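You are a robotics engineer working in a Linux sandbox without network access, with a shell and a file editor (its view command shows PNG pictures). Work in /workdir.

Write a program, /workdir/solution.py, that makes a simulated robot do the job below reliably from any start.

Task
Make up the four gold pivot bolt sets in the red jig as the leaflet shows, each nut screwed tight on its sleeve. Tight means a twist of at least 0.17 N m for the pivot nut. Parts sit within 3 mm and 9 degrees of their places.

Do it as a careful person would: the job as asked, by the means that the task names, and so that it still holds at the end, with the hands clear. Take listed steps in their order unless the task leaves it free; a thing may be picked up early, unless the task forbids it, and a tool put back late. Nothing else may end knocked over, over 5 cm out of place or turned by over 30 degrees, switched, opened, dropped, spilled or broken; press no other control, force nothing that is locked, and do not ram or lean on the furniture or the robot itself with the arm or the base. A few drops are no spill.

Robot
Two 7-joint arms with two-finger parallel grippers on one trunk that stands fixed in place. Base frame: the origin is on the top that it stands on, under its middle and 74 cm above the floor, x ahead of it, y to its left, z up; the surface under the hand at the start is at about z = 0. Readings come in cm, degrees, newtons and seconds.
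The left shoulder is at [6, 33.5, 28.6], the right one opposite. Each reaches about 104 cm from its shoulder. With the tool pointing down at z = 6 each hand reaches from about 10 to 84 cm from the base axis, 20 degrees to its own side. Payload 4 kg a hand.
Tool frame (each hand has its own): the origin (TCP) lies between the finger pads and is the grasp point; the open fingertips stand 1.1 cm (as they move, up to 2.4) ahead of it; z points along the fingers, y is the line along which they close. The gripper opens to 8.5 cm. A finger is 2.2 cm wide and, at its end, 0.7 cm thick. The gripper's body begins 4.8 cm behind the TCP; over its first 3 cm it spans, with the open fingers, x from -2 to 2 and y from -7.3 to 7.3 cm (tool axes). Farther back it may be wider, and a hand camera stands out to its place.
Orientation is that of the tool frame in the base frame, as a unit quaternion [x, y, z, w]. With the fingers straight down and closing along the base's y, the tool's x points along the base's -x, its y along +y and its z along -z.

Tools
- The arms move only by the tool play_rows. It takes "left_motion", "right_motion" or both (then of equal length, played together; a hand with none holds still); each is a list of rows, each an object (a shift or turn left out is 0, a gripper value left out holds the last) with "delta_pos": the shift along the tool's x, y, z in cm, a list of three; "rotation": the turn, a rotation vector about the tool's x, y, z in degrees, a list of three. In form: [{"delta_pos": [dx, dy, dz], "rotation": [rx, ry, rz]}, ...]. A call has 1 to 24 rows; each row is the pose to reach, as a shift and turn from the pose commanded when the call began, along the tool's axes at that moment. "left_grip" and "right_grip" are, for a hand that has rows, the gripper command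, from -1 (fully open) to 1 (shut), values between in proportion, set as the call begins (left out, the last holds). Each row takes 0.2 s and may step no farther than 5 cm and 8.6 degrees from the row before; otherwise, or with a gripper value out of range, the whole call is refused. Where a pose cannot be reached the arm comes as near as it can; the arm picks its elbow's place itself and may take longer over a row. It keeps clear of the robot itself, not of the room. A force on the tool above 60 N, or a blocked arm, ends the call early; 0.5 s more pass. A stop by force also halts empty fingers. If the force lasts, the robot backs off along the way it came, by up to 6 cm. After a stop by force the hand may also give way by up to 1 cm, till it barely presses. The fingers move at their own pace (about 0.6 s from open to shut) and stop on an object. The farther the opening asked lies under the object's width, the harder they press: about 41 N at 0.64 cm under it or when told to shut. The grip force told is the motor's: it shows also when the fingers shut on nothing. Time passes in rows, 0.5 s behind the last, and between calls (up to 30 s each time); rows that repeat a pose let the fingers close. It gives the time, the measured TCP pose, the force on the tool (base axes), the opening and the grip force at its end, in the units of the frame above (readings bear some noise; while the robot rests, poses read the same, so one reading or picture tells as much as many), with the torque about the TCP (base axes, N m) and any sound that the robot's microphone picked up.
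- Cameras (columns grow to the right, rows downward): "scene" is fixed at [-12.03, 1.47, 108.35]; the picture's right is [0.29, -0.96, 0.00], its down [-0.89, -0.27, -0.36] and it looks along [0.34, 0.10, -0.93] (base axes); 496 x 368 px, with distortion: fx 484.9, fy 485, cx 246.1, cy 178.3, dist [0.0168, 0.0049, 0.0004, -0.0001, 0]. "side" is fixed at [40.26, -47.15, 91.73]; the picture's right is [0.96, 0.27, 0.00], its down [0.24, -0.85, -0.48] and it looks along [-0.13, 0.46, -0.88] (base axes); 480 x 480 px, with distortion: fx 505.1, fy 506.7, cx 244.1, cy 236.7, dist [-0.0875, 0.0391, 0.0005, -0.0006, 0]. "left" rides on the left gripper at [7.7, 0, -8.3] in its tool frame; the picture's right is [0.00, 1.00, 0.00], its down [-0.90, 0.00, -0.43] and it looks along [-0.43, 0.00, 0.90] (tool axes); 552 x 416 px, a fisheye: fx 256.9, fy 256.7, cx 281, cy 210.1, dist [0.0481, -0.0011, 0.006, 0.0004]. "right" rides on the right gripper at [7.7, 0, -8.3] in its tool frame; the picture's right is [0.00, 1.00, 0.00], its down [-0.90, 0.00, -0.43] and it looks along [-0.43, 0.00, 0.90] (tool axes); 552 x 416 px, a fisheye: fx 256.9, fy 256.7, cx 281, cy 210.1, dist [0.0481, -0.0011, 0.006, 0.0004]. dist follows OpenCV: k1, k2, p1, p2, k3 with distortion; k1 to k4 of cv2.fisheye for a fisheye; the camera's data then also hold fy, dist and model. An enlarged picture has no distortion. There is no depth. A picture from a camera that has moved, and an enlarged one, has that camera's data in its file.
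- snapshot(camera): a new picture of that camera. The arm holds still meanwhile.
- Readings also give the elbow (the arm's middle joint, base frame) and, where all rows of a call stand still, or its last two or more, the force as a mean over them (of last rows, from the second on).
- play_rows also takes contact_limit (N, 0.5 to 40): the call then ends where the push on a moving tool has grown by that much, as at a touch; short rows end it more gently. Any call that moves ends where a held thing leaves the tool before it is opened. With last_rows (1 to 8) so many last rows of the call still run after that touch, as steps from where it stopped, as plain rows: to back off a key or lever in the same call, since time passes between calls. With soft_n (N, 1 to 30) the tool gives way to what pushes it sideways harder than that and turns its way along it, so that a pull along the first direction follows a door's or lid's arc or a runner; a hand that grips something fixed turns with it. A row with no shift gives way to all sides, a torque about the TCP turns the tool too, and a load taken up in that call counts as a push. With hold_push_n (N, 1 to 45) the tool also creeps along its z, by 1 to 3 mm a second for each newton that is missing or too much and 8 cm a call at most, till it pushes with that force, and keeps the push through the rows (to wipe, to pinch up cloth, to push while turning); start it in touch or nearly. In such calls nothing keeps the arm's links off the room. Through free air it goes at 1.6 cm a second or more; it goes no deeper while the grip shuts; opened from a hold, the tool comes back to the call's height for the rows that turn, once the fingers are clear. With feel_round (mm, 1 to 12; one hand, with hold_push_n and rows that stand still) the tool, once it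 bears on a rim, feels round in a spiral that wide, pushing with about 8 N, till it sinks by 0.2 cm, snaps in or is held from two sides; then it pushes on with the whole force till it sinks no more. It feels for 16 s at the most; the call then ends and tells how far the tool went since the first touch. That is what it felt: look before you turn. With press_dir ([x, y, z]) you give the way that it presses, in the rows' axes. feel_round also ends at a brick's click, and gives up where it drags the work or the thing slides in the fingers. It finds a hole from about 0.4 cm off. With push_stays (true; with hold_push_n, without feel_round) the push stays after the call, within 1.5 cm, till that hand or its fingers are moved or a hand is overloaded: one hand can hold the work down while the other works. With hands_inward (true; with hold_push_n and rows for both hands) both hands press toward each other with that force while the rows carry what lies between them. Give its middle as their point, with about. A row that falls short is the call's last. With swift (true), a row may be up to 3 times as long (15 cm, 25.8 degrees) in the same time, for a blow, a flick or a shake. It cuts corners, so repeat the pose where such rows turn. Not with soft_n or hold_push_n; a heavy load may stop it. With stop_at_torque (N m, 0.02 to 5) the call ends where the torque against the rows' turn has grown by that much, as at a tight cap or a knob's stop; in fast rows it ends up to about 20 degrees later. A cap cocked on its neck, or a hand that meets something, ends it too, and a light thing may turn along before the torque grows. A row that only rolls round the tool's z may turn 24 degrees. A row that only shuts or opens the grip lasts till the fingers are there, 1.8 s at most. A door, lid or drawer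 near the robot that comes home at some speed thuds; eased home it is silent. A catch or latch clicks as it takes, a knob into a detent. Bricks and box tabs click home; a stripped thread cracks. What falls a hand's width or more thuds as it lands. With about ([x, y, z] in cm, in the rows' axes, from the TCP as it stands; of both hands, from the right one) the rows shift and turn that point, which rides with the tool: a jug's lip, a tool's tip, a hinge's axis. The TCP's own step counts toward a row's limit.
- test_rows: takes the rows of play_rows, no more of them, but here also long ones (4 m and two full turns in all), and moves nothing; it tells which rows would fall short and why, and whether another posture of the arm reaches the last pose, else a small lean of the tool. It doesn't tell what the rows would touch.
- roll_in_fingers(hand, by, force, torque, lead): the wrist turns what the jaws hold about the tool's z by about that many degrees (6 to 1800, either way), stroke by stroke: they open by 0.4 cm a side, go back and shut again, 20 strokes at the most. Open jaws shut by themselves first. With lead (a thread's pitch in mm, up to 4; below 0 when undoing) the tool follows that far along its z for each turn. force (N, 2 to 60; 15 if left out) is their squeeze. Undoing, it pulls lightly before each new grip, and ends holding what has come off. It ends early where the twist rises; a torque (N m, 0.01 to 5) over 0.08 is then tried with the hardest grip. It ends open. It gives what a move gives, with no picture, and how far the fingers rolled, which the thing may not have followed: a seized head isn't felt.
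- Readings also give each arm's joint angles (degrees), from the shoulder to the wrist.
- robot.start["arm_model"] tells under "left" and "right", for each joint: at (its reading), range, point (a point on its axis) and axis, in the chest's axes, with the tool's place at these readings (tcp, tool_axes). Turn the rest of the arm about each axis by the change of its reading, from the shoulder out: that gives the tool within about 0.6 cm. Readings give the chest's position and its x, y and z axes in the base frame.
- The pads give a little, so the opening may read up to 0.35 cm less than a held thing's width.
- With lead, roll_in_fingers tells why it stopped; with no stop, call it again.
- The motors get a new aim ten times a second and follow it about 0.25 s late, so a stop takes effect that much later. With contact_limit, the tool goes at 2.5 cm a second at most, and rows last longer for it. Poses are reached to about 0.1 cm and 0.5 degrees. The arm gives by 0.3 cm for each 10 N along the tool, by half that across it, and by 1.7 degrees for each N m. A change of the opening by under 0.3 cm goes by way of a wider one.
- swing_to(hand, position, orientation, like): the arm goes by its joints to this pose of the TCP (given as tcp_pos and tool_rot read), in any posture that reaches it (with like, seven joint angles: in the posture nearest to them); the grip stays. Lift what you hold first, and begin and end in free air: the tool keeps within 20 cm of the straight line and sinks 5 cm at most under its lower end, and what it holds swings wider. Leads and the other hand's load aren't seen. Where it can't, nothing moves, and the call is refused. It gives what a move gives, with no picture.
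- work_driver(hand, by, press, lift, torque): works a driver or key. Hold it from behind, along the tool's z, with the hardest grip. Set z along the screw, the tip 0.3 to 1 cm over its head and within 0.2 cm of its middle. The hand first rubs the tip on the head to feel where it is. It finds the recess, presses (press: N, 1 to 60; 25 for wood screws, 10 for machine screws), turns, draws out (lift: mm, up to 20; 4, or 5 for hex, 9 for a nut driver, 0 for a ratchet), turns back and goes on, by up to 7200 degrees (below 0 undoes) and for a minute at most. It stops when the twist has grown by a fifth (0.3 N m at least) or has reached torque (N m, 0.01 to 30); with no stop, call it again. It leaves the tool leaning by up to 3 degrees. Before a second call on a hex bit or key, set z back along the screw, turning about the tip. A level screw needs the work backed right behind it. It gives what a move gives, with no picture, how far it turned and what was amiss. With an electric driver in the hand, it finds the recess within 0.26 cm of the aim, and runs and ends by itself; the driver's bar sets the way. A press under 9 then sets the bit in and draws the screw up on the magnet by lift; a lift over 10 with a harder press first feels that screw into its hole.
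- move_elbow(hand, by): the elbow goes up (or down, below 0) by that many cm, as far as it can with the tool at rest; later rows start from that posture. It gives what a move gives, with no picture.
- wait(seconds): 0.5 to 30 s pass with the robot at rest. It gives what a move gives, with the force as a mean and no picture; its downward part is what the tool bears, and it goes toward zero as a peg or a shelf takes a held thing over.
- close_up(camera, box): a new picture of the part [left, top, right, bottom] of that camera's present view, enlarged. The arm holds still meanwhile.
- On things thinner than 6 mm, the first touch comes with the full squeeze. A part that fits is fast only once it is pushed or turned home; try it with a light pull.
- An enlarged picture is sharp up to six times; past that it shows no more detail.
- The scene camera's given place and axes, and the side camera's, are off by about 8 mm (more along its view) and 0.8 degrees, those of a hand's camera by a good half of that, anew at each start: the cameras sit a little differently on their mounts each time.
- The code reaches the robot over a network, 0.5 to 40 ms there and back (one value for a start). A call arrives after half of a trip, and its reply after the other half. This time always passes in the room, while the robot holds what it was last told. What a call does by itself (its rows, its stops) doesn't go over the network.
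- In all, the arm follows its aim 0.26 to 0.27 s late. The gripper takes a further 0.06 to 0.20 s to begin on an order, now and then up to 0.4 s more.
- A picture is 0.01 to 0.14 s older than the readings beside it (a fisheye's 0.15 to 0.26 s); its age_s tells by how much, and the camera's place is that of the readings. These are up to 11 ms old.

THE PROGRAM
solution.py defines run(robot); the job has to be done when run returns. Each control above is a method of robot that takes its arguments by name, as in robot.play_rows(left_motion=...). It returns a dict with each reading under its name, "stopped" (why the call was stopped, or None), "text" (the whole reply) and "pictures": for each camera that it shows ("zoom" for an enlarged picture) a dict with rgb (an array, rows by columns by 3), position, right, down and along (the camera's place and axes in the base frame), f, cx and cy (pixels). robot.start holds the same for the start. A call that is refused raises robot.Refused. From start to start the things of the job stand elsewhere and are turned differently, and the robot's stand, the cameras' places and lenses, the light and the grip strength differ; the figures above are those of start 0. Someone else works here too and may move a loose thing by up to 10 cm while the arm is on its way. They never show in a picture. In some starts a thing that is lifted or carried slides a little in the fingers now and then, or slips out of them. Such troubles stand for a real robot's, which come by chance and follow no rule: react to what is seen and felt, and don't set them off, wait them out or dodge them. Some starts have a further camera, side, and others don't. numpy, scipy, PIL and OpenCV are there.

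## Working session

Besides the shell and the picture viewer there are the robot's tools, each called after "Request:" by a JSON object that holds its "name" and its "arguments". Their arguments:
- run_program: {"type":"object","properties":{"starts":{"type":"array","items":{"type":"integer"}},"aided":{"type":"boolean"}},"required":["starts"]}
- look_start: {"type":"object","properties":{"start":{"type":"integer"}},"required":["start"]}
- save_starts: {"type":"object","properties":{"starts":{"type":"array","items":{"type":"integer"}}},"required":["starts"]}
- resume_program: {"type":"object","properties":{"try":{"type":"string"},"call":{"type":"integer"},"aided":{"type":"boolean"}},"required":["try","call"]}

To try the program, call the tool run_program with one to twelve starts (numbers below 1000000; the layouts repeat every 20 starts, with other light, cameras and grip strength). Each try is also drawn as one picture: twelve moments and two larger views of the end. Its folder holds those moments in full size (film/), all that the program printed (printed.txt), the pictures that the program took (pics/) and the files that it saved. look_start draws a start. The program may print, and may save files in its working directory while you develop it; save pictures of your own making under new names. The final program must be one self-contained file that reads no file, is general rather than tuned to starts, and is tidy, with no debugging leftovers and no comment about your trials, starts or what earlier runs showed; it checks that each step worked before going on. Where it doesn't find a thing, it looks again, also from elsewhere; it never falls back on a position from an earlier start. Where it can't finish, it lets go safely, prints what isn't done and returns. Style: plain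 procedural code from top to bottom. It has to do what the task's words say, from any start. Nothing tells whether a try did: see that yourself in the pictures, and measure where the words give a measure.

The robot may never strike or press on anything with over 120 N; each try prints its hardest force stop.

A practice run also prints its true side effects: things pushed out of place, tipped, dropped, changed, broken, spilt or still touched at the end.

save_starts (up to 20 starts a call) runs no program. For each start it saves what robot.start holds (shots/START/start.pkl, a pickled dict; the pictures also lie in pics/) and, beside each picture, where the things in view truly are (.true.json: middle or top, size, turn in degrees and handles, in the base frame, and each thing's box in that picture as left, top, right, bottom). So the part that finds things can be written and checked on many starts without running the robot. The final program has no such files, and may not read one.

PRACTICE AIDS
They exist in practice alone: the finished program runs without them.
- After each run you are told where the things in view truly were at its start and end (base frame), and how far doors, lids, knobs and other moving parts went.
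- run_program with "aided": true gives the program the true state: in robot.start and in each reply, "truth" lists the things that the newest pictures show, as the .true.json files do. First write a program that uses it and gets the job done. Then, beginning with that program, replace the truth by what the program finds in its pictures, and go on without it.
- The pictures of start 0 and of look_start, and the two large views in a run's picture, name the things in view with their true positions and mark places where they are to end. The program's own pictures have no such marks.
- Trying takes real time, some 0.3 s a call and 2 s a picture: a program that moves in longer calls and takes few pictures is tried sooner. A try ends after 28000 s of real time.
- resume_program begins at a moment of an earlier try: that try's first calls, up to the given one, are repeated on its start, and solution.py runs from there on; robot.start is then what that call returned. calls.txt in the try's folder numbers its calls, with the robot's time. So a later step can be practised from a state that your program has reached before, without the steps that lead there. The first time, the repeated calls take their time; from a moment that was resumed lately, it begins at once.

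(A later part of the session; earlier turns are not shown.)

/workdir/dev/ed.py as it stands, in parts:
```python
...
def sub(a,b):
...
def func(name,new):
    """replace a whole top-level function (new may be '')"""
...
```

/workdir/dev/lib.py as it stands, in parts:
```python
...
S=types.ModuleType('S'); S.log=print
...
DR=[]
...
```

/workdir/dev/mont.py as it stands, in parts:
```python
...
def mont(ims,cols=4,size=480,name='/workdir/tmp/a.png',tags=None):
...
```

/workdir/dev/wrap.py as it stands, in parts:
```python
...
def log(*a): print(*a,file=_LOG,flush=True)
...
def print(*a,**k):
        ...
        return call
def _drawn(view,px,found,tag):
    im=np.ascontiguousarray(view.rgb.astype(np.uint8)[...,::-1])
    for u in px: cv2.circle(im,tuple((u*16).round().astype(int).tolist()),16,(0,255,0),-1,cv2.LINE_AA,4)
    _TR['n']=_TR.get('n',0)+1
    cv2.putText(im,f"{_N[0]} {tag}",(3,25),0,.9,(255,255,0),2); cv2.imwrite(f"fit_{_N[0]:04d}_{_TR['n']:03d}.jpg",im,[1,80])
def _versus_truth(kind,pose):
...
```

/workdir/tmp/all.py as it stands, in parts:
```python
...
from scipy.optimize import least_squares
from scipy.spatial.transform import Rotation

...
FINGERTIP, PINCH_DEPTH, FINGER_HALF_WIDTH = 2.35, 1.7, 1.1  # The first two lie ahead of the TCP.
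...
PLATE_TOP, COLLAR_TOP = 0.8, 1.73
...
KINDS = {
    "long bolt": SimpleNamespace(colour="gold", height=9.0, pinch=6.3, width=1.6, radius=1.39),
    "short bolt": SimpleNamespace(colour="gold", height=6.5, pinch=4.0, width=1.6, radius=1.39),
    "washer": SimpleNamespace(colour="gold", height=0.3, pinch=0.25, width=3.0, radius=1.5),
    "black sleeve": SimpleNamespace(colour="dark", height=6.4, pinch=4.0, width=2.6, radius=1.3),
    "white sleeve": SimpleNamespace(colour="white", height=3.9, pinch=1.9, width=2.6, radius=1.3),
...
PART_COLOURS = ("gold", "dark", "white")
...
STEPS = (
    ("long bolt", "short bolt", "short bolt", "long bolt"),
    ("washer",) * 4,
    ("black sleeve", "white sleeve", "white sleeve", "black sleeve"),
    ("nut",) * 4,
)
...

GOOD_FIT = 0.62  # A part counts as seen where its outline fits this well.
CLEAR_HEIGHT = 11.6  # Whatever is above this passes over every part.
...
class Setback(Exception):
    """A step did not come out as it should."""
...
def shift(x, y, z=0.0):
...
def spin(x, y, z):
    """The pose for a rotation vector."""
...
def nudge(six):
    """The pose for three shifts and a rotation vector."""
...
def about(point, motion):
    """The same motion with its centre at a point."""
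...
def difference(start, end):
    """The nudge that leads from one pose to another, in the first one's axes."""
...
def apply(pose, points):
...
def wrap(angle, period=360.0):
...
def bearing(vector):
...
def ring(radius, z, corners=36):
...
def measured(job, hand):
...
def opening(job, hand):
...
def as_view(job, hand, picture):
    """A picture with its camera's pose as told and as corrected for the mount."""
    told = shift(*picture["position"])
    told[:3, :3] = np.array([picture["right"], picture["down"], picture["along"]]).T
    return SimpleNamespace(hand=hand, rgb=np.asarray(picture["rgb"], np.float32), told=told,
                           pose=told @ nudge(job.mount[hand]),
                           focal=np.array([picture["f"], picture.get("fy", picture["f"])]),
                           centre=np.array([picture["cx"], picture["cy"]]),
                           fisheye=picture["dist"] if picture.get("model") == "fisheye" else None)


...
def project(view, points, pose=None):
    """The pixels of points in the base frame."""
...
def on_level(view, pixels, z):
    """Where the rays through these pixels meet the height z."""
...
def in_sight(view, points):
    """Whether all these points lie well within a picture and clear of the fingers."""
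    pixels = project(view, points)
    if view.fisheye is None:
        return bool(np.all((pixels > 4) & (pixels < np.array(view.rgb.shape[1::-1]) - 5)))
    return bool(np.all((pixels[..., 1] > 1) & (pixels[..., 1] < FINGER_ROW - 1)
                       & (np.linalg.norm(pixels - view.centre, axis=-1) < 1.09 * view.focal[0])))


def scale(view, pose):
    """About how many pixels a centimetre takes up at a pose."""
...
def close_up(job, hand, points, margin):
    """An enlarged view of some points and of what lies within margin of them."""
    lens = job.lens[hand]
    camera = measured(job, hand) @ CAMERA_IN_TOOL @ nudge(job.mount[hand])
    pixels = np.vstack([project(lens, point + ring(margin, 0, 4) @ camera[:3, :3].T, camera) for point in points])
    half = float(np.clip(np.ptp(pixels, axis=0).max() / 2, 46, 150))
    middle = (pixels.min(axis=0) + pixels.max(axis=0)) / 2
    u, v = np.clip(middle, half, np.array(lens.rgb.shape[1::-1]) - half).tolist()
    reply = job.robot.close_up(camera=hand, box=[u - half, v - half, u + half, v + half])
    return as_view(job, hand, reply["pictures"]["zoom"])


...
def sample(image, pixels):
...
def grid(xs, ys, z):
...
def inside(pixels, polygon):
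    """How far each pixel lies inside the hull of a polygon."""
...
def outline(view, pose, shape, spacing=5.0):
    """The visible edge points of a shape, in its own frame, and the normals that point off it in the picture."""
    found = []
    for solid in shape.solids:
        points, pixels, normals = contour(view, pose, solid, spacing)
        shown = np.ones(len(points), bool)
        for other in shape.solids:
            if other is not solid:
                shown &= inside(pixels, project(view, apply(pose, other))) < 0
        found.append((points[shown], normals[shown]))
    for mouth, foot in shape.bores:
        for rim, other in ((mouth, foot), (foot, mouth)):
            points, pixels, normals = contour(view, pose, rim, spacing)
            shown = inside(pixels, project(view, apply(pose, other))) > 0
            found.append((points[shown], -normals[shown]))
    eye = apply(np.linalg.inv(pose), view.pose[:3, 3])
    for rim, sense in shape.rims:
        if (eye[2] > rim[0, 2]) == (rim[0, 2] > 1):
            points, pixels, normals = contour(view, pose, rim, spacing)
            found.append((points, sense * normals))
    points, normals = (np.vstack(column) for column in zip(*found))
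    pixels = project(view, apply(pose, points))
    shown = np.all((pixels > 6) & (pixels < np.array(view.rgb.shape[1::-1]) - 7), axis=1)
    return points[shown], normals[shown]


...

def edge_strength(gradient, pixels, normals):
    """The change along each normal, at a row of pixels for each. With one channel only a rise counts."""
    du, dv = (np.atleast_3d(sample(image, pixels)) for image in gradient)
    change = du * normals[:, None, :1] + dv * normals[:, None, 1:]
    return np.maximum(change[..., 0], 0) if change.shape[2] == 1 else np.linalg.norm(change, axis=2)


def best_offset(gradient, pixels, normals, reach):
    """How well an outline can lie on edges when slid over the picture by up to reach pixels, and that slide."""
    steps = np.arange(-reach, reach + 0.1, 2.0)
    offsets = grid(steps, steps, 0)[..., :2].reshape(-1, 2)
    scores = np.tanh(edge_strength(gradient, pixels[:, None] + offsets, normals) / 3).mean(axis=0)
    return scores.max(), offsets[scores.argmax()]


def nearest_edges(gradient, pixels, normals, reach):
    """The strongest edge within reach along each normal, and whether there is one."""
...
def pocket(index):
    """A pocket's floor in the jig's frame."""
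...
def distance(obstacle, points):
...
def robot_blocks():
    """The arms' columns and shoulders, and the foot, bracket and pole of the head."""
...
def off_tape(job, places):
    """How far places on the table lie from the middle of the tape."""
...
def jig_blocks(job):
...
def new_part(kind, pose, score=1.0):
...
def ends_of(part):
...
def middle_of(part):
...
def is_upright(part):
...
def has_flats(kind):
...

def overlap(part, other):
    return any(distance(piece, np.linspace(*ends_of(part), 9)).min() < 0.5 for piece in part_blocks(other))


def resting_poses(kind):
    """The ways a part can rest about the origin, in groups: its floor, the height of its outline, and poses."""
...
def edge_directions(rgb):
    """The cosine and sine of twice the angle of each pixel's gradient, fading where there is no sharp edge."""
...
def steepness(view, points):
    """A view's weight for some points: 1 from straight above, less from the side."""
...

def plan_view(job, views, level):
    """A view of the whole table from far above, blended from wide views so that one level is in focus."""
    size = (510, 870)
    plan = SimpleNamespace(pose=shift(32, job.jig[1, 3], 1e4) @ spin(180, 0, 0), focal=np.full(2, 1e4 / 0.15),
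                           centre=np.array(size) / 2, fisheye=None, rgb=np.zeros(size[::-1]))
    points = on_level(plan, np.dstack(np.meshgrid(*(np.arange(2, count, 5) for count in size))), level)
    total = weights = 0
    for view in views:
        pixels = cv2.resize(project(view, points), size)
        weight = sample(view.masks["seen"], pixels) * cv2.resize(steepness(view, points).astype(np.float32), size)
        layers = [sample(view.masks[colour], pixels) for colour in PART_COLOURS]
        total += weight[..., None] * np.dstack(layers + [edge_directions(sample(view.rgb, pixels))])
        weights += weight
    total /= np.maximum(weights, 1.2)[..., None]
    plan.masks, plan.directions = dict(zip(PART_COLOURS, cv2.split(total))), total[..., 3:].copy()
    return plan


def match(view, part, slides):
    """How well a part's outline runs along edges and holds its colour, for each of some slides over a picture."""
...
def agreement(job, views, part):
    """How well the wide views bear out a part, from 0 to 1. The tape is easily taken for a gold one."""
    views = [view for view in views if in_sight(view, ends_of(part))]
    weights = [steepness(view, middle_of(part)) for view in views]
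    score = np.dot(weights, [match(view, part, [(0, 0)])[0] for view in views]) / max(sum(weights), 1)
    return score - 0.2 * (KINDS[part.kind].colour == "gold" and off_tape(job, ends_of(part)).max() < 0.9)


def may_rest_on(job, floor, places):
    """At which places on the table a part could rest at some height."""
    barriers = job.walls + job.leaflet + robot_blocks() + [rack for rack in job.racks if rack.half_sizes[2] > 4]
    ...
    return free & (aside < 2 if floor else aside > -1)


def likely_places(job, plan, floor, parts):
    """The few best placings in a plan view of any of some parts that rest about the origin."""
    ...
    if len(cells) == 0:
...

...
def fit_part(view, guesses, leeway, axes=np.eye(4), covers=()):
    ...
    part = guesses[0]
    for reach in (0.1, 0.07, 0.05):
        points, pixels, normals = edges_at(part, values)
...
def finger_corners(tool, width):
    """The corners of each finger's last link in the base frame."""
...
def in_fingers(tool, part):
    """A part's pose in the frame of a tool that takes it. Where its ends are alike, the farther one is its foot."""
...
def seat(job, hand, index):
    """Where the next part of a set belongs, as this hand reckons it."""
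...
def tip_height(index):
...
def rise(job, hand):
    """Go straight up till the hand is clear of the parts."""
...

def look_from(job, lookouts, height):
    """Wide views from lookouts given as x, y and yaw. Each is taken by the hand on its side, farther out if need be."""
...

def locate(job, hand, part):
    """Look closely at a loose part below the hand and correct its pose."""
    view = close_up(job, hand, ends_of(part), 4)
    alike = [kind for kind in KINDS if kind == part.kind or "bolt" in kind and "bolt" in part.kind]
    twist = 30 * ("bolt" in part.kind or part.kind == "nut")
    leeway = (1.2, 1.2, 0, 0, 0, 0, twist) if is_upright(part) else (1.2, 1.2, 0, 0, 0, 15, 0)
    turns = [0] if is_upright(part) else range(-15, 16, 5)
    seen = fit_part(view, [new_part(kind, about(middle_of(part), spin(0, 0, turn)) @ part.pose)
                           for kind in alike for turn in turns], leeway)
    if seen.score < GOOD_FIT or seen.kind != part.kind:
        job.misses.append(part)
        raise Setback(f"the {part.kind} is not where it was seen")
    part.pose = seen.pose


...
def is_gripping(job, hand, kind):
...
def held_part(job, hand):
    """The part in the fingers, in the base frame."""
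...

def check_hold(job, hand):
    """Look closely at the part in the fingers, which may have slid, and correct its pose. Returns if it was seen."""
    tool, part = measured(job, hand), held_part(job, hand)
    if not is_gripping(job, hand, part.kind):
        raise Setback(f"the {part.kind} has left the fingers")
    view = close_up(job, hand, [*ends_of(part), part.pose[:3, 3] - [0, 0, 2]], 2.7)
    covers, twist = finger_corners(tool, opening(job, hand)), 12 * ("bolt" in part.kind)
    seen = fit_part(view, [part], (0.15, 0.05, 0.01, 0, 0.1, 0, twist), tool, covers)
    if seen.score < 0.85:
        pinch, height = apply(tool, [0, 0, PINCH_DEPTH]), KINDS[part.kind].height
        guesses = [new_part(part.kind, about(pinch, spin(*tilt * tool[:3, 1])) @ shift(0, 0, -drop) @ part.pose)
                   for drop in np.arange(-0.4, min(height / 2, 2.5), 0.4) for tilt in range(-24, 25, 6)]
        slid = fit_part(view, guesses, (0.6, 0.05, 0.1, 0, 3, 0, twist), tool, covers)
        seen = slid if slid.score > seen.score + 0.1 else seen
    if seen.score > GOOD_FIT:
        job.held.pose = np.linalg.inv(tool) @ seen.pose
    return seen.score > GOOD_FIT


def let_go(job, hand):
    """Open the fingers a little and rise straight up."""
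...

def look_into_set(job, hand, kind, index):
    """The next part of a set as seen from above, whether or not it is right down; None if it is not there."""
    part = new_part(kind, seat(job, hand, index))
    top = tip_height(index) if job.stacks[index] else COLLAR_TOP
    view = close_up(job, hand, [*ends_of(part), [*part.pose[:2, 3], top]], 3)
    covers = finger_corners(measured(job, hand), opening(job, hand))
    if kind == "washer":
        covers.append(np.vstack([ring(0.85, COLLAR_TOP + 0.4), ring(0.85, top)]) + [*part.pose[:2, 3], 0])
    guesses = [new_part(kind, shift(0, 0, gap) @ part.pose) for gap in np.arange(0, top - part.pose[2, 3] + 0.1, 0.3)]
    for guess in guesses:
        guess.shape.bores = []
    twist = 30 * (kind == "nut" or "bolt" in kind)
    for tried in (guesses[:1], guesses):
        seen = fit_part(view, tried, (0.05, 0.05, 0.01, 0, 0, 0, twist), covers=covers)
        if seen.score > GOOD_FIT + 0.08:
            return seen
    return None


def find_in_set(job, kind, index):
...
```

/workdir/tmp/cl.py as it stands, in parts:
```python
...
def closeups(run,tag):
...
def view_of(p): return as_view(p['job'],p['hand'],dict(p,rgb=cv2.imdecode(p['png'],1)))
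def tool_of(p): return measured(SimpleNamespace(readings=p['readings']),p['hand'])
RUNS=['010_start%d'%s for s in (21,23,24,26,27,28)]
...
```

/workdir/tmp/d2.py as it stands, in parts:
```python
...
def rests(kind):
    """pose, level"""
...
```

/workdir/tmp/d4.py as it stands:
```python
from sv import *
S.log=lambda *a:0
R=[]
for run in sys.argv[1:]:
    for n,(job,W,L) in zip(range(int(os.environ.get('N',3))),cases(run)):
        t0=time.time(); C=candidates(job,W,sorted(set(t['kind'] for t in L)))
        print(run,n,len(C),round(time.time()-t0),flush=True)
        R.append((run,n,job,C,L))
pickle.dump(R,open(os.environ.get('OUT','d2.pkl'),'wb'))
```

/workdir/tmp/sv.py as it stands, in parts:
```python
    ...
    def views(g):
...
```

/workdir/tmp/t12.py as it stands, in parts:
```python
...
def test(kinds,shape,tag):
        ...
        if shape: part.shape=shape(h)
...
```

```bash
cd /workdir/dev && python3 - <<'E'
from ed import *
func('overlap','''
def overlap(part, other):
    """Whether two parts take up the same piece of the table."""
    return cdist(np.linspace(*ends_of(part), 12)[:, :2], np.linspace(*ends_of(other), 12)[:, :2]).min() < 1.2
''')
func('plan_view','''
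def blank_plan(job):
    """A made-up view of the whole table from far above, with the places under every fifth pixel."""
    size = (510, 870)
    plan = SimpleNamespace(pose=shift(32, job.jig[1, 3], 1e4) @ spin(180, 0, 0), focal=np.full(2, 1e4 / 0.15),
                           centre=np.array(size) / 2, fisheye=None, size=size)
    plan.places = on_level(plan, np.dstack(np.meshgrid(*(np.arange(2, count, 5) for count in size))), 0)
    return plan


def focus(plan, views, level):
    """Blend the colours and edges of wide views into the plan, so that what lies at one height is sharp."""
    points, total, weights = plan.places + [0, 0, level], 0, 0
    for view in views:
        pixels = cv2.resize(np.float32(project(view, points)), plan.size)
        weight = sample(view.masks["seen"], pixels) * cv2.resize(np.float32(steepness(view, points)), plan.size)
        layers = [sample(view.masks[colour], pixels) for colour in PART_COLOURS]
        total += weight[..., None] * np.dstack(layers + [edge_directions(sample(view.rgb, pixels))])
        weights += weight
    total /= np.maximum(weights, 1.2)[..., None]
    plan.masks, plan.directions = dict(zip(PART_COLOURS, cv2.split(total))), total[..., 3:].copy()
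''')
func('may_rest_on','''
def resting_places(job, plan):
    """Masks of the plan for where a part could rest on the table, and where on the jig or the washers' rack."""
    barriers = job.walls + job.leaflet + robot_blocks() + [rack for rack in job.racks if rack.half_sizes[2] > 4]
    free, aside = (cv2.resize(np.min([distance(obstacle, plan.places) for obstacle in group], axis=0), plan.size)
                   for group in (barriers, job.racks + jig_blocks(job)))
    return (free > 0) & (aside > -1), (free > 0) & (aside < 2)
''')
func('likely_places','''
def likely_places(plan, allowed, parts):
    """The best placings in the plan of any of some parts that rest about the origin."""
    colour = cv2.blur(plan.masks[KINDS[parts[0].kind].colour], (17, 17))
    interest = np.minimum(colour, 0.5) * cv2.blur(cv2.magnitude(*cv2.split(plan.directions)), (17, 17)) * allowed
    stride = min(len(parts), 2)
    cells = stride * np.argwhere(interest[::stride, ::stride] > 0.03)
    cells = cells[np.argsort(-interest[tuple(cells.T)])[:30000]]
    if len(cells) == 0:
        return []
    scores = np.array([match(plan, part, cells[:, ::-1] - project(plan, np.zeros(3))) for part in parts])
    best, choice, sheet = scores.max(axis=0), scores.argmax(axis=0), np.zeros(interest.shape)
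    sheet[tuple(cells.T)] = best
    peaks = np.flatnonzero((best == ndimage.maximum_filter(sheet, 15)[tuple(cells.T)]) & (best > 0.2))
    return [new_part(parts[0].kind, shift(*on_level(plan, cells[k, ::-1], 0)) @ parts[choice[k]].pose, best[k])
            for k in peaks[np.argsort(-best[peaks])[:25]]]
''')
sub("""    found = []
    for level, groups in rests.items():
        plan = plan_view(job, views, level)
        for floor, parts in groups:
            found += likely_places(job, plan, floor, parts)
""","""    plan, found = blank_plan(job), []
    on_table, raised = resting_places(job, plan)
    for level, groups in rests.items():
        focus(plan, views, level)
        for floor, parts in groups:
            found += likely_places(plan, raised if floor else on_table, parts)
""")
sub('rgb=np.asarray(picture["rgb"], np.float32), told=told,\n                           pose=told @ nudge(job.mount[hand]),','rgb=np.asarray(picture["rgb"], np.float32), told=told,\n                           size=np.shape(picture["rgb"])[1::-1], pose=told @ nudge(job.mount[hand]),')
E
sed -i 's/np.array(view.rgb.shape\[1::-1\])/np.array(view.size)/; s/np.array(lens.rgb.shape\[1::-1\])/np.array(lens.size)/' src/*.py; grep -n "rgb.shape" src/*.py
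cd ../tmp; OUT=x.pkl N=2 python3 d4.py 010_start21
```

```text
src/45_see.py:4:    rows, columns = np.indices(rgb.shape[:2])
010_start21 0 488 15Traceback (most recent call last):
  File "/workdir/tmp/d4.py", line 6, in <module>
    t0=time.time(); C=candidates(job,W,sorted(set(t['kind'] for t in L)))
                      ~~~~~~~~~~^^^^^^^^^^^^^^^^^^^^^^^^^^^^^^^^^^^^^^^^^
  File "/workdir/tmp/all.py", line 757, in candidates
    return [part for part in found if not any(overlap(part, fitted) for fitted in sum(job.stacks, []))]
                                          ~~~^^^^^^^^^^^^^^^^^^^^^^^^^^^^^^^^^^^^^^^^^^^^^^^^^^^^^^^^^
  File "/workdir/tmp/all.py", line 757, in <genexpr>
    return [part for part in found if not any(overlap(part, fitted) for fitted in sum(job.stacks, []))]
                                              ~~~~~~~^^^^^^^^^^^^^^
  File "/workdir/tmp/all.py", line 638, in overlap
    return cdist(np.linspace(*ends_of(part), 12)[:, :2], np.linspace(*ends_of(other), 12)[:, :2]).min() < 1.2
           ^^^^^
NameError: name 'cdist' is not defined. Did you mean: 'dict'?
```

```bash
cd /workdir/dev && python3 - <<'E'
from ed import *
sub("from scipy.spatial.transform import Rotation","from scipy.spatial.distance import cdist\nfrom scipy.spatial.transform import Rotation")
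func('slopes','''
def slopes(image, blur=1.2):
    """An image's derivatives along its columns and rows."""
    image = cv2.GaussianBlur(image.astype(np.float32), (0, 0), blur)
    return [cv2.Sobel(image, -1, *order, scale=0.114 * np.sqrt(blur)) for order in ((1, 0), (0, 1))]
''')
func('edge_strength','''
def edge_strength(gradient, pixels, normals):
    """The change along each normal, at a row of pixels for each. With one channel only a rise counts."""
    du, dv = (sample(image, pixels) for image in gradient)
    if du.ndim == 2:
        return np.maximum(du * normals[:, :1] + dv * normals[:, 1:], 0)
    u, v = np.float32(normals.T[:, :, None, None])
    return np.maximum(np.linalg.norm(du * u + dv * v, axis=2) - TANG*np.linalg.norm(dv * u - du * v, axis=2), 0)
''')
func('best_offset','''
def best_offset(gradient, pixels, normals, reach, step=2.0):
    """How well an outline can lie on edges when slid over the picture by up to reach pixels, and that slide."""
    steps = np.arange(-(reach // step), reach // step + 1) * step
    offsets = grid(steps, steps, 0)[..., :2].reshape(-1, 2)
    scores = np.tanh(edge_strength(gradient, pixels[:, None] + offsets, normals) / 3).mean(axis=0)
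    return scores.max(), offsets[scores.argmax()]
''')
func('fit_part','''
def fit_part(views, guesses, leeway, axes=np.eye(4), covers=()):
    """Fit the likeliest of some guesses at a part to the edges in close views. Returns it with a score up to 1.

    Leeway is how far off it may be: three shifts and three turns along the axes given, and a turn about its own axis.
    Covers are the corners of convex bodies that stand in front of it.
    """
    def pose_at(part, values):
        frame = shift(*(middle_of(part) - axes[:3, 3])) @ axes
        return frame @ nudge(values[:6]) @ np.linalg.inv(frame) @ part.pose @ spin(0, 0, values[6])

    def outlines(part, values):
        pose = pose_at(part, values)
        for view in views:
            points, normals = outline(view, pose, part.shape, max(0.1 * view.scale, 2 * view.step))
            pixels = project(view, apply(pose, points))
            shown = np.all([inside(pixels, project(view, cover)) < -2 for cover in covers] + [pixels[:, 0] > 0], axis=0)
            if shown.sum() >= 10:
                yield view, points[shown], pixels[shown], normals[shown]

    def misfit(shares, part, edges):
        pose = pose_at(part, shares * leeway)
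        return np.concatenate([3 * shares] + [((project(view, apply(pose, points)) - pixels) * normals).sum(axis=1)
                                              / (0.02 * view.scale) for view, points, pixels, normals in edges])

    def slid_onto_edges(part, values, slide):
        score, edges = 0, []
        for view, points, pixels, normals in outlines(part, values):
            fit, offset = best_offset(view.gradient, pixels, normals, slide * view.scale, view.step)
            score += fit / len(views)
            edges.append((view, points, pixels + offset, normals))
        return score, part, values, edges

    leeway, values = np.array(leeway) + 1e-6, np.zeros(7)
    for slide, turn in ((leeway[:3].max() + 0.1, 20), (0.15, 5)):
        for view in views:
            view.scale = scale(view, shift(*middle_of(guesses[0])))
            view.step = max(slide * view.scale / 12, 2)
            view.gradient = slopes(view.rgb * 110 / view.rgb.mean(), 0.6 * view.step)
        twists = np.arange(-(leeway[6] // turn), leeway[6] // turn + 1) * turn
        tried = [slid_onto_edges(part, np.r_[values[:6], twist], slide) for part in guesses for twist in twists]
        score, part, values, edges = max(tried, key=lambda entry: entry[0])
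        values, guesses = least_squares(misfit, values / leeway, args=(part, edges)).x * leeway, [part]
    for reach in (0.16, 0.1, 0.07, 0.05):
        edges, total = [], 1
        for view, points, pixels, normals in outlines(part, values):
            pixels, found = nearest_edges(view.gradient, pixels, normals, max(reach * view.scale, 2.5))
            edges.append((view, points[found], pixels[found], normals[found]))
            total += len(points)
        values = least_squares(misfit, values / leeway, args=(part, edges), loss="soft_l1").x * leeway
    share = (np.abs(misfit(values / leeway, part, edges)[7:]) < 2).sum() / total
    score = slid_onto_edges(part, values, 0)[0]
    _drawn(list(outlines(part, values)), f"{part.kind} {share:.2f} {score:.2f}")  # DEV
    log("  fit", part.kind, values.round(2), f"share {share:.2f} score {score:.2f}")  # DEV
    _versus_truth(part.kind, pose_at(part, values))  # DEV
    return new_part(part.kind, pose_at(part, values), (share + score) / 2)
''')
sub("off_tape(job, ends_of(part)).max() < 0.9)","off_tape(job, ends_of(part)).mean() < 1.2)")
E
python3 - <<'E'
s=open('/workdir/dev/lib.py').read()
i=s.index('def _drawn')
s=s[:i]+'''def _drawn(O,tag):
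  for view,_,px,_ in O:
    im=np.ascontiguousarray(view.rgb.astype(np.uint8))
    for u in px: cv2.circle(im,tuple((u*16).round().astype(int).tolist()),16,(0,255,0),-1,cv2.LINE_AA,4)
    cv2.putText(im,tag,(3,25),0,.9,(0,255,255),2); DR.append(im)
    del DR[:-40]
S._drawn=_drawn
import os
S.TANG=float(os.environ.get('TANG',.7))
'''
open('/workdir/dev/lib.py','w').write(s)
s=open('/workdir/dev/wrap.py').read()
s=s.replace("def _drawn(view,px,found,tag):\n","def _drawn(O,tag):\n  for view,_,px,_ in O:\n")
open('/workdir/dev/wrap.py','w').write(s)
E
cat /workdir/tmp/t12.py; grep -n -A3 "look_into_set pic" /workdir/runs/010_start21/log.txt | head -12 | cut -c1-200
```

```text
from cl import *
S._drawn=lambda *a:0
P=[p for r in RUNS for p in closeups(r,'bring_in/check_hold')]
def test(kinds,shape,tag):
    out=[]
    for p in P:
        if p['kind'] not in kinds: continue
        tool=tool_of(p); t=min([t for t in p['truth'] if t['name'].replace('pivot ','')==p['kind']],key=lambda t:np.linalg.norm(tool[:3,3]-t['centre']))
        if np.linalg.norm(tool[:3,3]-t['centre'])>6: continue
        h=KINDS[p['kind']].height; part=new_part(p['kind'],shift(*t['centre'])@shift(0,0,-h/2)@spin(0,0,t['yaw']+30))
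        if shape: part.shape=shape(h)
        f=fit_part(view_of(p),[part],(.3,.3,.3,0,5,0,3*('bolt' in p['kind'])),tool,finger_corners(tool,p['readings'][p['hand']+'_gripper_width']))
        out.append([*(tool[:3,:3].T@(f.pose[:3,3]-part.pose[:3,3])),np.degrees(f.pose[:3,2]@tool[:3,0]-part.pose[:3,2]@tool[:3,0]),f.score])
    print(tag,len(out),np.mean(out,0),np.std(out,0))


for a,r,c,e in((.14,.72,.13,1.15),(.14,.7,.2,1.15),(.14,.68,.2,1.15),(.14,.69,.16,1.2),(.11,.69,.16,1.2),(.14,.0,.16,1.2),(.14,.715,.1,1.2)):
    test(['nut'],lambda h:SimpleNamespace(solids=[np.vstack([hexagon(2.4,a),hexagon(2.4,h-a),ring(e,0),ring(e,h)])],bores=[(ring(r,h-c),ring(r,c))] if r else [],rims=[]),(a,r,c,e))
145:131 try_adding/look_into_set pic 34
146-  fit long bolt [ 0.    0.04 -0.   -0.   -0.    0.   -1.35] share 0.79 score 0.95
147-    truth err [ 0.01  0.03 -0.  ] yaw -1.3 {'size': [2.4, 2.8, 9.0], 'tilt': 0}
148-===== short bolt 1
--
182:156 try_adding/look_into_set pic 37
183-  fit short bolt [ 0.    0.01 -0.    0.   -0.   -0.    0.91] share 0.75 score 0.94
184-    truth err [-0.   -0.01 -0.05] yaw 1.0 {'size': [2.4, 2.8, 6.5], 'tilt': 0}
185-===== short bolt 2
--
216:179 try_adding/look_into_set pic 40
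217-  fit short bolt [ 0.03 -0.   -0.    0.   -0.   -0.    0.65] share 0.70 score 0.96
```

```bash
cd /workdir/dev && python3 - <<'E'
from ed import *
func('locate','''
def locate(job, hand, part):
    """Look closely at a loose part below the hand and correct its pose."""
    view = close_up(job, hand, ends_of(part), 4)
    alike = [kind for kind in KINDS if kind == part.kind or "bolt" in kind and "bolt" in part.kind]
    turns = [0] if is_upright(part) else range(-15, 16, 5)
    guesses = [new_part(kind, about(middle_of(part), spin(0, 0, turn)) @ part.pose) for kind in alike for turn in turns]
    seen = fit_part([view], guesses, (1.2, 1.2, 0, 0, 0, max(turns), 30 * has_flats(part.kind)))
    if seen.score < GOOD_FIT or seen.kind != part.kind:
        job.misses.append(part)
        job.loose = [other for other in job.loose if other is not part]
        raise Setback(f"the {part.kind} is not where it was seen")
    part.pose = seen.pose
''')
func('check_hold','''
def check_hold(job, hand):
    """Look closely at the part in the fingers, which may have slid, and correct its pose. Returns if it was seen."""
    tool, part = measured(job, hand), held_part(job, hand)
    if not is_gripping(job, hand, part.kind):
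        raise Setback(f"the {part.kind} has left the fingers")
    view = close_up(job, hand, [*ends_of(part), part.pose[:3, 3] - [0, 0, 2]], 2.7)
    covers, twist = finger_corners(tool, opening(job, hand)), 30 * ("bolt" in part.kind)
    seen = fit_part([view], [part], (0.3, 0.1, 0.3, 0, 0.1, 0, twist), tool, covers)
    if seen.score < SURE_FIT:
        pinch, height = apply(tool, [0, 0, PINCH_DEPTH]), KINDS[part.kind].height
        for tilts in ([0], range(-24, 25, 6)):
            guesses = [new_part(part.kind, about(pinch, spin(*tilt * tool[:3, 1])) @ shift(0, 0, -drop) @ part.pose)
                       for drop in np.arange(-0.4, min(height / 2, 2.5), 0.4) for tilt in tilts]
            slid = fit_part([view], guesses, (0.6, 0.1, 0.4, 0, max(tilts) / 6, 0, twist), tool, covers)
            seen = slid if slid.score > seen.score + 0.06 else seen
    if seen.score > GOOD_FIT:
        job.held.pose = in_fingers(tool, seen)
    return seen.score > GOOD_FIT
''')
func('look_into_set','''
def look_into_set(job, hand, kind, index):
    """The next part of a set as seen from above, whether or not it is right down; None if it is not there."""
    part = new_part(kind, seat(job, hand, index))
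    (x, y, floor), roof = part.pose[:3, 3], ends_of(part)[1, 2]
    mouth = tip_height(index) if job.stacks[index] else COLLAR_TOP
    view = close_up(job, hand, [(x, y, floor), (x, y, max(roof, mouth))], 3)
    covers = finger_corners(measured(job, hand), opening(job, hand))
    if roof < mouth - 0.5:
        covers.append(np.vstack([ring(0.85, roof), ring(0.85, mouth)]) + [x, y, 0])
    guesses = [new_part(kind, shift(0, 0, gap) @ part.pose) for gap in np.arange(0, mouth - floor + 0.1, 0.3)]
    for guess in guesses:
        guess.shape.bores = []
    for tried in (guesses[:1], guesses):
        seen = fit_part([view], tried, (0.05, 0.05, 0.01, 0, 0, 0, 30 * has_flats(kind)), covers=covers)
        if seen.score > GOOD_FIT:
            return seen
    return None
''')
sub("GOOD_FIT = 0.62  # A part counts as seen where its outline fits this well.","GOOD_FIT, SURE_FIT = 0.62, 0.82  # A part counts as seen where its outline fits this well.")
E
cd ../tmp; cat > e1.py <<'E'
from cl import *
S._drawn=lambda *a:0
last=[]; _f=S.fit_part
def fp(*a,**k):
    r=_f(*a,**k); last.append(r); return r
S.fit_part=fp
def true_part(t):
    k=t['name'].replace('pivot ','');h=KINDS[k].height
    return new_part(k,shift(*t['centre'])@shift(0,0,-h/2)@spin(0,0,t['yaw']+30))
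rng=np.random.default_rng(0); R={}
def note(k,*v): R.setdefault(k,[]).append(v)
for r in RUNS:
  for p in closeups(r,sys.argv[1]):
    if p['kind'] is None or 'look_from' in p['tag']: continue
    job=SimpleNamespace(**p['job'].__dict__); hand=p['hand']; job.readings=p['readings']; job.misses=[]; job.loose=[]
    view=view_of(p); S.close_up=lambda *a:view; tool=tool_of(p); kind=p['kind']; del last[:]
    T=[t for t in p['truth'] if t['name'].replace('pivot ','')==kind]
    t0=time.time()
    if 'locate' in p['tag']:
        T=[t for t in T if t['tilt']<3 and np.abs(project(view,t['centre'])/view.size-.5).max()<.15]
        if T:
            true=true_part(T[0]); part=new_part(kind,shift(*rng.normal(0,.3,2))@true.pose@spin(0,0,rng.uniform(0,60)))
            part.pose[2,3]=round(part.pose[2,3]/1.3)*1.3
        else: part=new_part(kind,shift(*on_level(view,np.array(view.size)/2,KINDS[kind].height/2+2.6*(kind=='washer'))[:2],2.6*(kind=='washer')))
        try: S.locate(job,hand,part)
        except Setback: pass
        s=last[-1]
        note((kind,bool(T)),s.score*(s.kind==kind or not T),np.linalg.norm((s.pose-true.pose)[:2,3]) if T else 0,abs(wrap(bearing(s.pose[:,0])-bearing(true.pose[:,0]),60))*has_flats(kind) if T else 0,time.time()-t0,int(r[-2:])*1e4+p['call'])
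    if 'check_hold' in p['tag']:
        T=[t for t in T if np.linalg.norm(tool[:3,3]-t['centre'])<6 and t['tilt']<3]
        if not T: continue
        true=true_part(T[0])
        for slide in (0,min(1.7,KINDS[kind].height/3)):
            job.held=new_part(kind,np.linalg.inv(tool)@shift(0,0,slide)@true.pose); t0=time.time()
            ok=S.check_hold(job,hand); d=difference(true.pose,tool@job.held.pose)
            note((kind,slide>0),max(s.score for s in last),np.hypot(*d[:2]),abs(d[2]),np.hypot(*d[3:5]),abs(d[5]),time.time()-t0,int(r[-2:])*1e4+p['call']); del last[:]
    if 'look_into' in p['tag']:
        index=min(range(4),key=lambda k:np.linalg.norm(project(view,apply(job.jig@pocket(k),[0,0,4]))/view.size-.5))
        job.jig_for={hand:job.jig}; n=[kind in s for s in STEPS].index(True)
        job.stacks=[[SimpleNamespace(kind=s[k]) for s in STEPS[:n]] for k in range(4)]
        T=[t for t in T if np.linalg.norm((job.jig@pocket(index))[:2,3]-t['centre'][:2])<.5]
        s=S.look_into_set(job,hand,kind,index)
        note((kind,bool(T)),last[0].score,last[-1].score,time.time()-t0,int(r[-2:])*1e4+p['call'])
for k in sorted(R):
    a=np.array(R[k]); print(k,len(a),'min',a[:,0].min().round(2),int(a[a[:,0].argmin(),-1]),'med',np.median(a[:,:-1],0).round(2),'max',a[:,:-1].max(0).round(2),int(a[a[:,0].argmax(),-1]))
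E
export OMP_NUM_THREADS=1 OPENBLAS_NUM_THREADS=1 OPENCV_FOR_THREADS_NUM=1
(TANG=0 python3 e1.py look_into > a.log 2>&1 & TANG=1 python3 e1.py look_into > b.log 2>&1; wait); cat a.log; echo; cat b.log
```

```text
('black sleeve', False) 7 min 0.37 240624 med [0.47 0.42 0.25] max [0.54 0.54 0.28] 210542
('black sleeve', True) 11 min 0.74 230613 med [0.9  0.9  0.08] max [0.94 0.94 0.1 ] 280374
('long bolt', False) 22 min 0.41 240129 med [0.49 0.5  0.24] max [0.58 0.58 0.35] 230438
('long bolt', True) 10 min 0.82 230189 med [0.86 0.86 0.11] max [0.91 0.91 0.14] 280131
('nut', False) 16 min 0.3 230684 med [0.53 0.55 0.23] max [0.64 0.64 0.28] 230933
('nut', True) 24 min 0.8 260592 med [0.94 0.94 0.09] max [0.99 0.99 0.11] 280854
('short bolt', False) 4 min 0.42 240211 med [0.52 0.56 0.22] max [0.56 0.58 0.25] 230232
('short bolt', True) 12 min 0.78 270156 med [0.84 0.84 0.11] max [0.89 0.89 0.15] 210179
('washer', True) 22 min 0.97 280347 med [0.99 0.99 0.06] max [0.99 0.99 0.08] 240543
('white sleeve', False) 26 min 0.46 280405 med [0.5  0.5  0.19] max [0.54 0.55 0.23] 210446
('white sleeve', True) 9 min 0.9 270350 med [0.93 0.93 0.07] max [0.99 0.99 0.09] 230639

('black sleeve', False) 7 min 0.26 240615 med [0.35 0.35 0.24] max [0.44 0.44 0.27] 210542
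('black sleeve', True) 11 min 0.81 210321 med [0.88 0.88 0.08] max [0.92 0.92 0.09] 260403
('long bolt', False) 22 min 0.29 230480 med [0.33 0.36 0.28] max [0.44 0.44 0.33] 230438
('long bolt', True) 10 min 0.79 230189 med [0.84 0.84 0.11] max [0.89 0.89 0.13] 280131
('nut', False) 16 min 0.28 230684 med [0.42 0.41 0.23] max [0.55 0.55 0.26] 230978
('nut', True) 24 min 0.75 260592 med [0.92 0.92 0.09] max [0.99 0.99 0.11] 210949
('short bolt', False) 4 min 0.33 240211 med [0.38 0.41 0.29] max [0.42 0.5  0.3 ] 230232
('short bolt', True) 12 min 0.74 280156 med [0.82 0.82 0.12] max [0.87 0.87 0.14] 210179
('washer', True) 22 min 0.97 270303 med [0.99 0.99 0.06] max [0.99 0.99 0.07] 240543
('white sleeve', False) 26 min 0.35 210404 med [0.37 0.36 0.2 ] max [0.42 0.42 0.24] 240770
('white sleeve', True) 9 min 0.9 270350 med [0.93 0.93 0.06] max [0.99 0.99 0.09] 230639
```

```bash
cd /workdir/tmp; export OMP_NUM_THREADS=1 OPENBLAS_NUM_THREADS=1 OPENCV_FOR_THREADS_NUM=1
(TANG=1 python3 e1.py locate > a.log 2>&1 & TANG=1 python3 e1.py check_hold > b.log 2>&1; wait); cat a.log; echo; cat b.log
```

```text
('black sleeve', False) 1 min 0.16 210535 med [0.16 0.   0.   0.06] max [0.16 0.   0.   0.06] 210535
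('black sleeve', True) 11 min 0.9 230594 med [0.93 0.04 0.   0.06] max [0.98 0.11 0.   0.08] 240708
('long bolt', False) 3 min 0.37 240299 med [0.42 0.   0.   0.12] max [0.51 0.   0.   0.13] 240324
('long bolt', True) 12 min 0.73 210112 med [0.84 0.04 0.41 0.13] max [0.93 0.18 1.48 0.16] 260187
('nut', False) 4 min 0.38 260813 med [0.53 0.   0.   0.11] max [0.96 0.   0.   0.12] 210870
('nut', True) 25 min 0.68 260751 med [0.92 0.08 0.18 0.09] max [0.97 0.2  1.31 0.12] 230667
('short bolt', False) 2 min 0.41 230274 med [0.46 0.   0.   0.14] max [0.51 0.   0.   0.14] 230298
('short bolt', True) 14 min 0.73 230193 med [0.85 0.06 0.5  0.13] max [0.93 0.17 1.97 0.15] 270163
('washer', True) 22 min 0.77 270284 med [0.84 0.04 0.   0.07] max [0.88 0.12 0.   0.08] 210230
('white sleeve', False) 1 min 0.18 210349 med [0.18 0.   0.   0.07] max [0.18 0.   0.   0.07] 210349
('white sleeve', True) 9 min 0.93 230619 med [0.96 0.09 0.   0.07] max [1.   0.16 0.   0.07] 280378

('black sleeve', False) 11 min 0.92 260317 med [0.95 0.06 0.04 0.05 0.   0.06] max [0.98 0.09 0.1  0.31 0.   0.08] 240608
('black sleeve', True) 11 min 0.91 210315 med [0.95 0.05 0.04 0.   0.   0.78] max [0.98 0.09 0.07 0.   0.   0.93] 240608
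('long bolt', False) 10 min 0.78 280244 med [0.88 0.04 0.05 0.02 0.22 0.13] max [0.93 0.15 0.13 1.8  1.39 2.19] 270201
('long bolt', True) 10 min 0.7 240184 med [0.88 0.04 0.06 0.   0.64 2.07] max [ 0.93  0.34  0.48  0.   22.35  2.39] 270201
('nut', False) 21 min 0.76 260607 med [0.96 0.04 0.03 0.01 0.   0.05] max [0.99 0.54 0.13 0.01 0.   0.26] 230826
('nut', True) 21 min 0.78 260607 med [0.96 0.04 0.04 0.01 0.   0.05] max [0.98 0.58 0.13 0.01 0.   0.24] 230738
('short bolt', False) 12 min 0.87 270148 med [0.9  0.04 0.03 0.01 0.26 0.09] max [0.94 0.11 0.08 0.03 0.99 0.13] 260148
('short bolt', True) 12 min 0.85 230335 med [0.9  0.05 0.03 0.   0.33 1.59] max [0.94 0.57 0.21 2.99 1.49 1.98] 240289
('washer', False) 22 min 0.81 240537 med [0.95 0.05 0.07 0.   0.   0.06] max [0.99 0.49 0.39 0.01 0.   0.31] 230538
('washer', True) 22 min 0.79 240537 med [0.95 0.06 0.08 0.   0.   0.06] max [0.99 0.41 0.31 0.01 0.   0.33] 230538
('white sleeve', False) 10 min 0.88 280461 med [0.92 0.06 0.06 0.04 0.   0.07] max [0.95 0.1  0.1  0.07 0.   0.08] 270343
('white sleeve', True) 10 min 0.88 280391 med [0.93 0.06 0.06 0.   0.   0.63] max [0.96 0.1  0.1  0.   0.   0.65] 270343
```

```bash
cd /workdir/tmp; export OMP_NUM_THREADS=1 OPENBLAS_NUM_THREADS=1 OPENCV_FOR_THREADS_NUM=1
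sed -i 's/^S._drawn=lambda \*a:0$/ims=[]/' e1.py
python3 - <<'E'
s=open('e1.py').read()
s=s.replace("            note((kind,slide>0)","            if np.hypot(*d[:2])>.2: print(r,p['call'],kind,slide,d.round(2),(np.linalg.inv(tool)@true.pose)[:3,3].round(2),job.held.pose[:3,3].round(2),T[0]['tilt'],[round(s.score,2) for s in last]); ims.append(DR[int(np.argmax([s.score for s in last]))-len(last)])\n            note((kind,slide>0)")
s+="if ims: mont(ims[:12],4,450)\n"
open('e1.py','w').write(s)
E
TANG=1 python3 e1.py check_hold | grep ^010
```

```text
010_start23 335 short bolt 1.7 [ 0.43  0.37 -0.21  2.14 -2.09 -1.49] [-0.03  0.04  5.69] [-0.6  0.   5.9] 0 [0.47, 0.69, 0.85]
010_start24 184 long bolt 1.7 [  0.04  -0.34  -0.48  -0.     0.   -22.35] [-1.29 -0.    8.19] [-1.73  0.    8.59] 1 [0.4, 0.7, 0.65]
010_start24 537 washer 0 [-0.24  0.19 -0.34 -0.01 -0.01  0.  ] [-0.    0.03  2.05] [-0.31  0.    2.39] 1 [0.76, 0.75, 0.81]
010_start24 537 washer 0.09999999999999999 [-0.16  0.14 -0.24 -0.   -0.01  0.  ] [-0.    0.03  2.05] [-0.21  0.    2.29] 1 [0.79, 0.75, 0.79]
010_start26 607 nut 0 [ 0.54  0.03 -0.12  0.    0.   -0.  ] [ 0.93 -0.03  2.73] [0.56 0.   3.15] 1 [0.76, 0.73, 0.75]
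010_start26 607 nut 0.43333333333333335 [ 0.58  0.03 -0.13  0.    0.   -0.  ] [ 0.93 -0.03  2.73] [0.54 0.   3.18] 1 [0.76, 0.78, 0.75]
010_start28 270 washer 0 [-0.36  0.33 -0.39 -0.   -0.01 -0.  ] [0.05 0.05 2.02] [-0.44  0.    2.41] 1 [0.77, 0.8, 0.82]
010_start28 270 washer 0.09999999999999999 [-0.29  0.28 -0.31 -0.   -0.   -0.  ] [0.05 0.05 2.02] [-0.36  0.    2.33] 1 [0.79, 0.79, 0.84]
```

View /workdir/tmp/a.png

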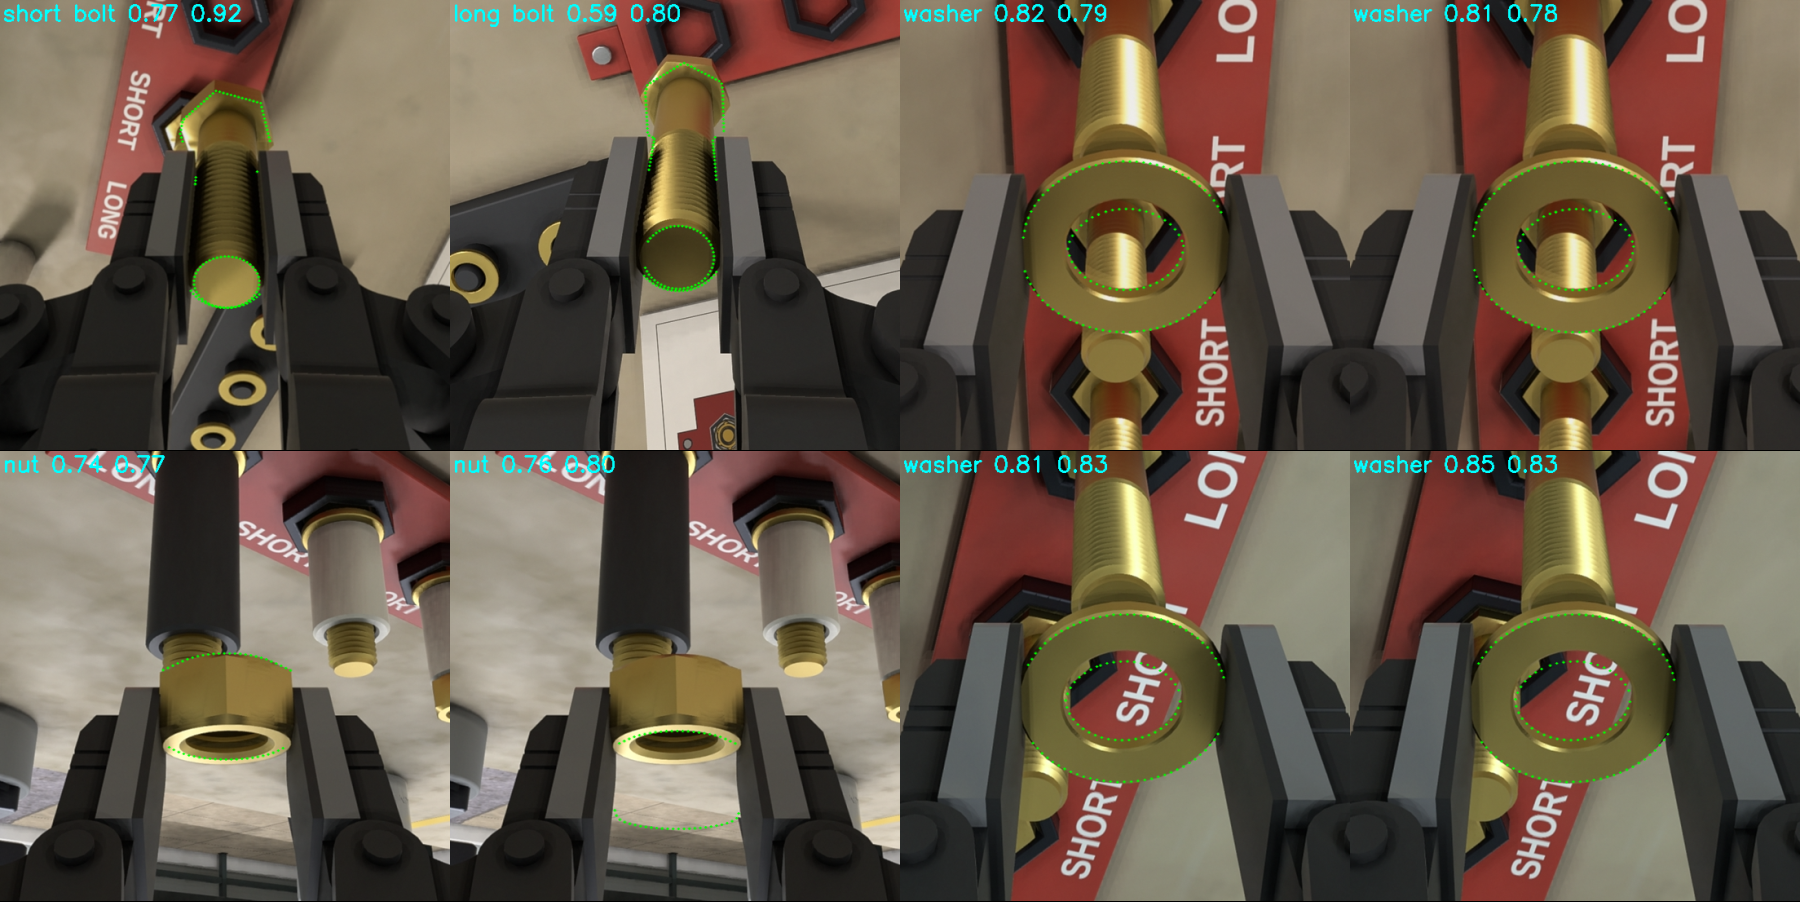

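```bash
cd /workdir/dev && python3 - <<'E'
from ed import *
sub("TANG*np.linalg","np.linalg")
sub('''"""The change along each normal, at a row of pixels for each. With one channel only a rise counts."""''','''"""The change along each normal less that across it, at a row of pixels for each. In one channel, the rise."""''')
sub("for reach in (0.16, 0.1, 0.07, 0.05):","for reach in (0.1, 0.07, 0.05):")
func('check_hold','''
def check_hold(job, hand):
    """Look closely at the part in the fingers, which may have slid, and correct its pose. Returns if it was seen."""
    tool, part = measured(job, hand), held_part(job, hand)
    if not is_gripping(job, hand, part.kind):
        raise Setback(f"the {part.kind} has left the fingers")
    view = close_up(job, hand, [*ends_of(part), part.pose[:3, 3] - [0, 0, 2]], 2.7)
    covers, pinch = finger_corners(tool, opening(job, hand)), apply(tool, [0, 0, PINCH_DEPTH])
    slides, seen = np.arange(-0.3, min(KINDS[part.kind].height / 2 + 0.3, 3), 0.3), None
    for drops, tilts, aside, twist in (([0], [0], 0.2, 12), (slides, [0], 0.15, 12),
                                       (slides[1::2], range(-24, 25, 6), 0.6, 30)):
        guesses = [new_part(part.kind, about(pinch, spin(*tilt * tool[:3, 1])) @ shift(0, 0, -drop) @ part.pose)
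                   for drop in drops for tilt in tilts]
        leeway = (aside, 0.05, aside, 0, max(tilts) / 6, 0, twist * ("bolt" in part.kind))
        fitted = fit_part([view], guesses, leeway, tool, covers)
        seen = fitted if seen is None or fitted.score > seen.score + 0.08 else seen
        if seen.score > SURE_FIT:
            break
    if seen.score > GOOD_FIT:
        job.held.pose = in_fingers(tool, seen)
    return seen.score > GOOD_FIT
''')
E
cd ../tmp; export OMP_NUM_THREADS=1 OPENBLAS_NUM_THREADS=1 OPENCV_FOR_THREADS_NUM=1; python3 e1.py check_hold
```

```text
010_start24 184 long bolt 1.7 [-0.02  0.25  0.34 -0.   -0.   -0.55] [-1.29 -0.    8.19] [-0.98  0.    7.91] 1 [0.39, 0.73, 0.75]
('black sleeve', False) 11 min 0.88 260317 med [0.95 0.05 0.03 0.   0.   0.05] max [0.97 0.09 0.07 0.   0.   0.07] 240608
('black sleeve', True) 11 min 0.89 260317 med [0.96 0.06 0.03 0.   0.   0.14] max [0.98 0.09 0.07 0.   0.   0.18] 240608
('long bolt', False) 10 min 0.77 240184 med [0.87 0.04 0.05 0.   0.25 0.07] max [0.93 0.11 0.2  1.43 3.77 1.19] 270201
('long bolt', True) 10 min 0.75 280244 med [0.88 0.04 0.05 0.   0.53 0.18] max [0.93 0.26 0.34 0.   1.91 1.12] 270201
('nut', False) 21 min 0.8 260607 med [0.96 0.03 0.03 0.   0.   0.06] max [0.99 0.13 0.13 0.   0.   0.2 ] 230826
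('nut', True) 21 min 0.8 260607 med [0.96 0.04 0.04 0.   0.   0.06] max [0.98 0.11 0.13 0.   0.   0.22] 230738
('short bolt', False) 12 min 0.86 270148 med [0.9  0.04 0.03 0.   0.44 0.06] max [0.94 0.11 0.08 0.   1.03 0.08] 260148
('short bolt', True) 12 min 0.88 240266 med [0.91 0.05 0.03 0.   0.37 0.15] max [0.94 0.11 0.08 0.   0.94 0.23] 240289
('washer', False) 22 min 0.8 240537 med [0.95 0.05 0.07 0.   0.   0.06] max [0.99 0.16 0.18 0.   0.   0.22] 230538
('washer', True) 22 min 0.92 260223 med [0.95 0.05 0.08 0.   0.   0.05] max [0.99 0.12 0.14 0.   0.   0.08] 230538
('white sleeve', False) 10 min 0.87 280461 med [0.92 0.06 0.06 0.   0.   0.06] max [0.96 0.1  0.1  0.   0.   0.08] 270343
('white sleeve', True) 10 min 0.89 280391 med [0.92 0.06 0.06 0.   0.   0.14] max [0.96 0.09 0.1  0.   0.   0.16] 270343
```

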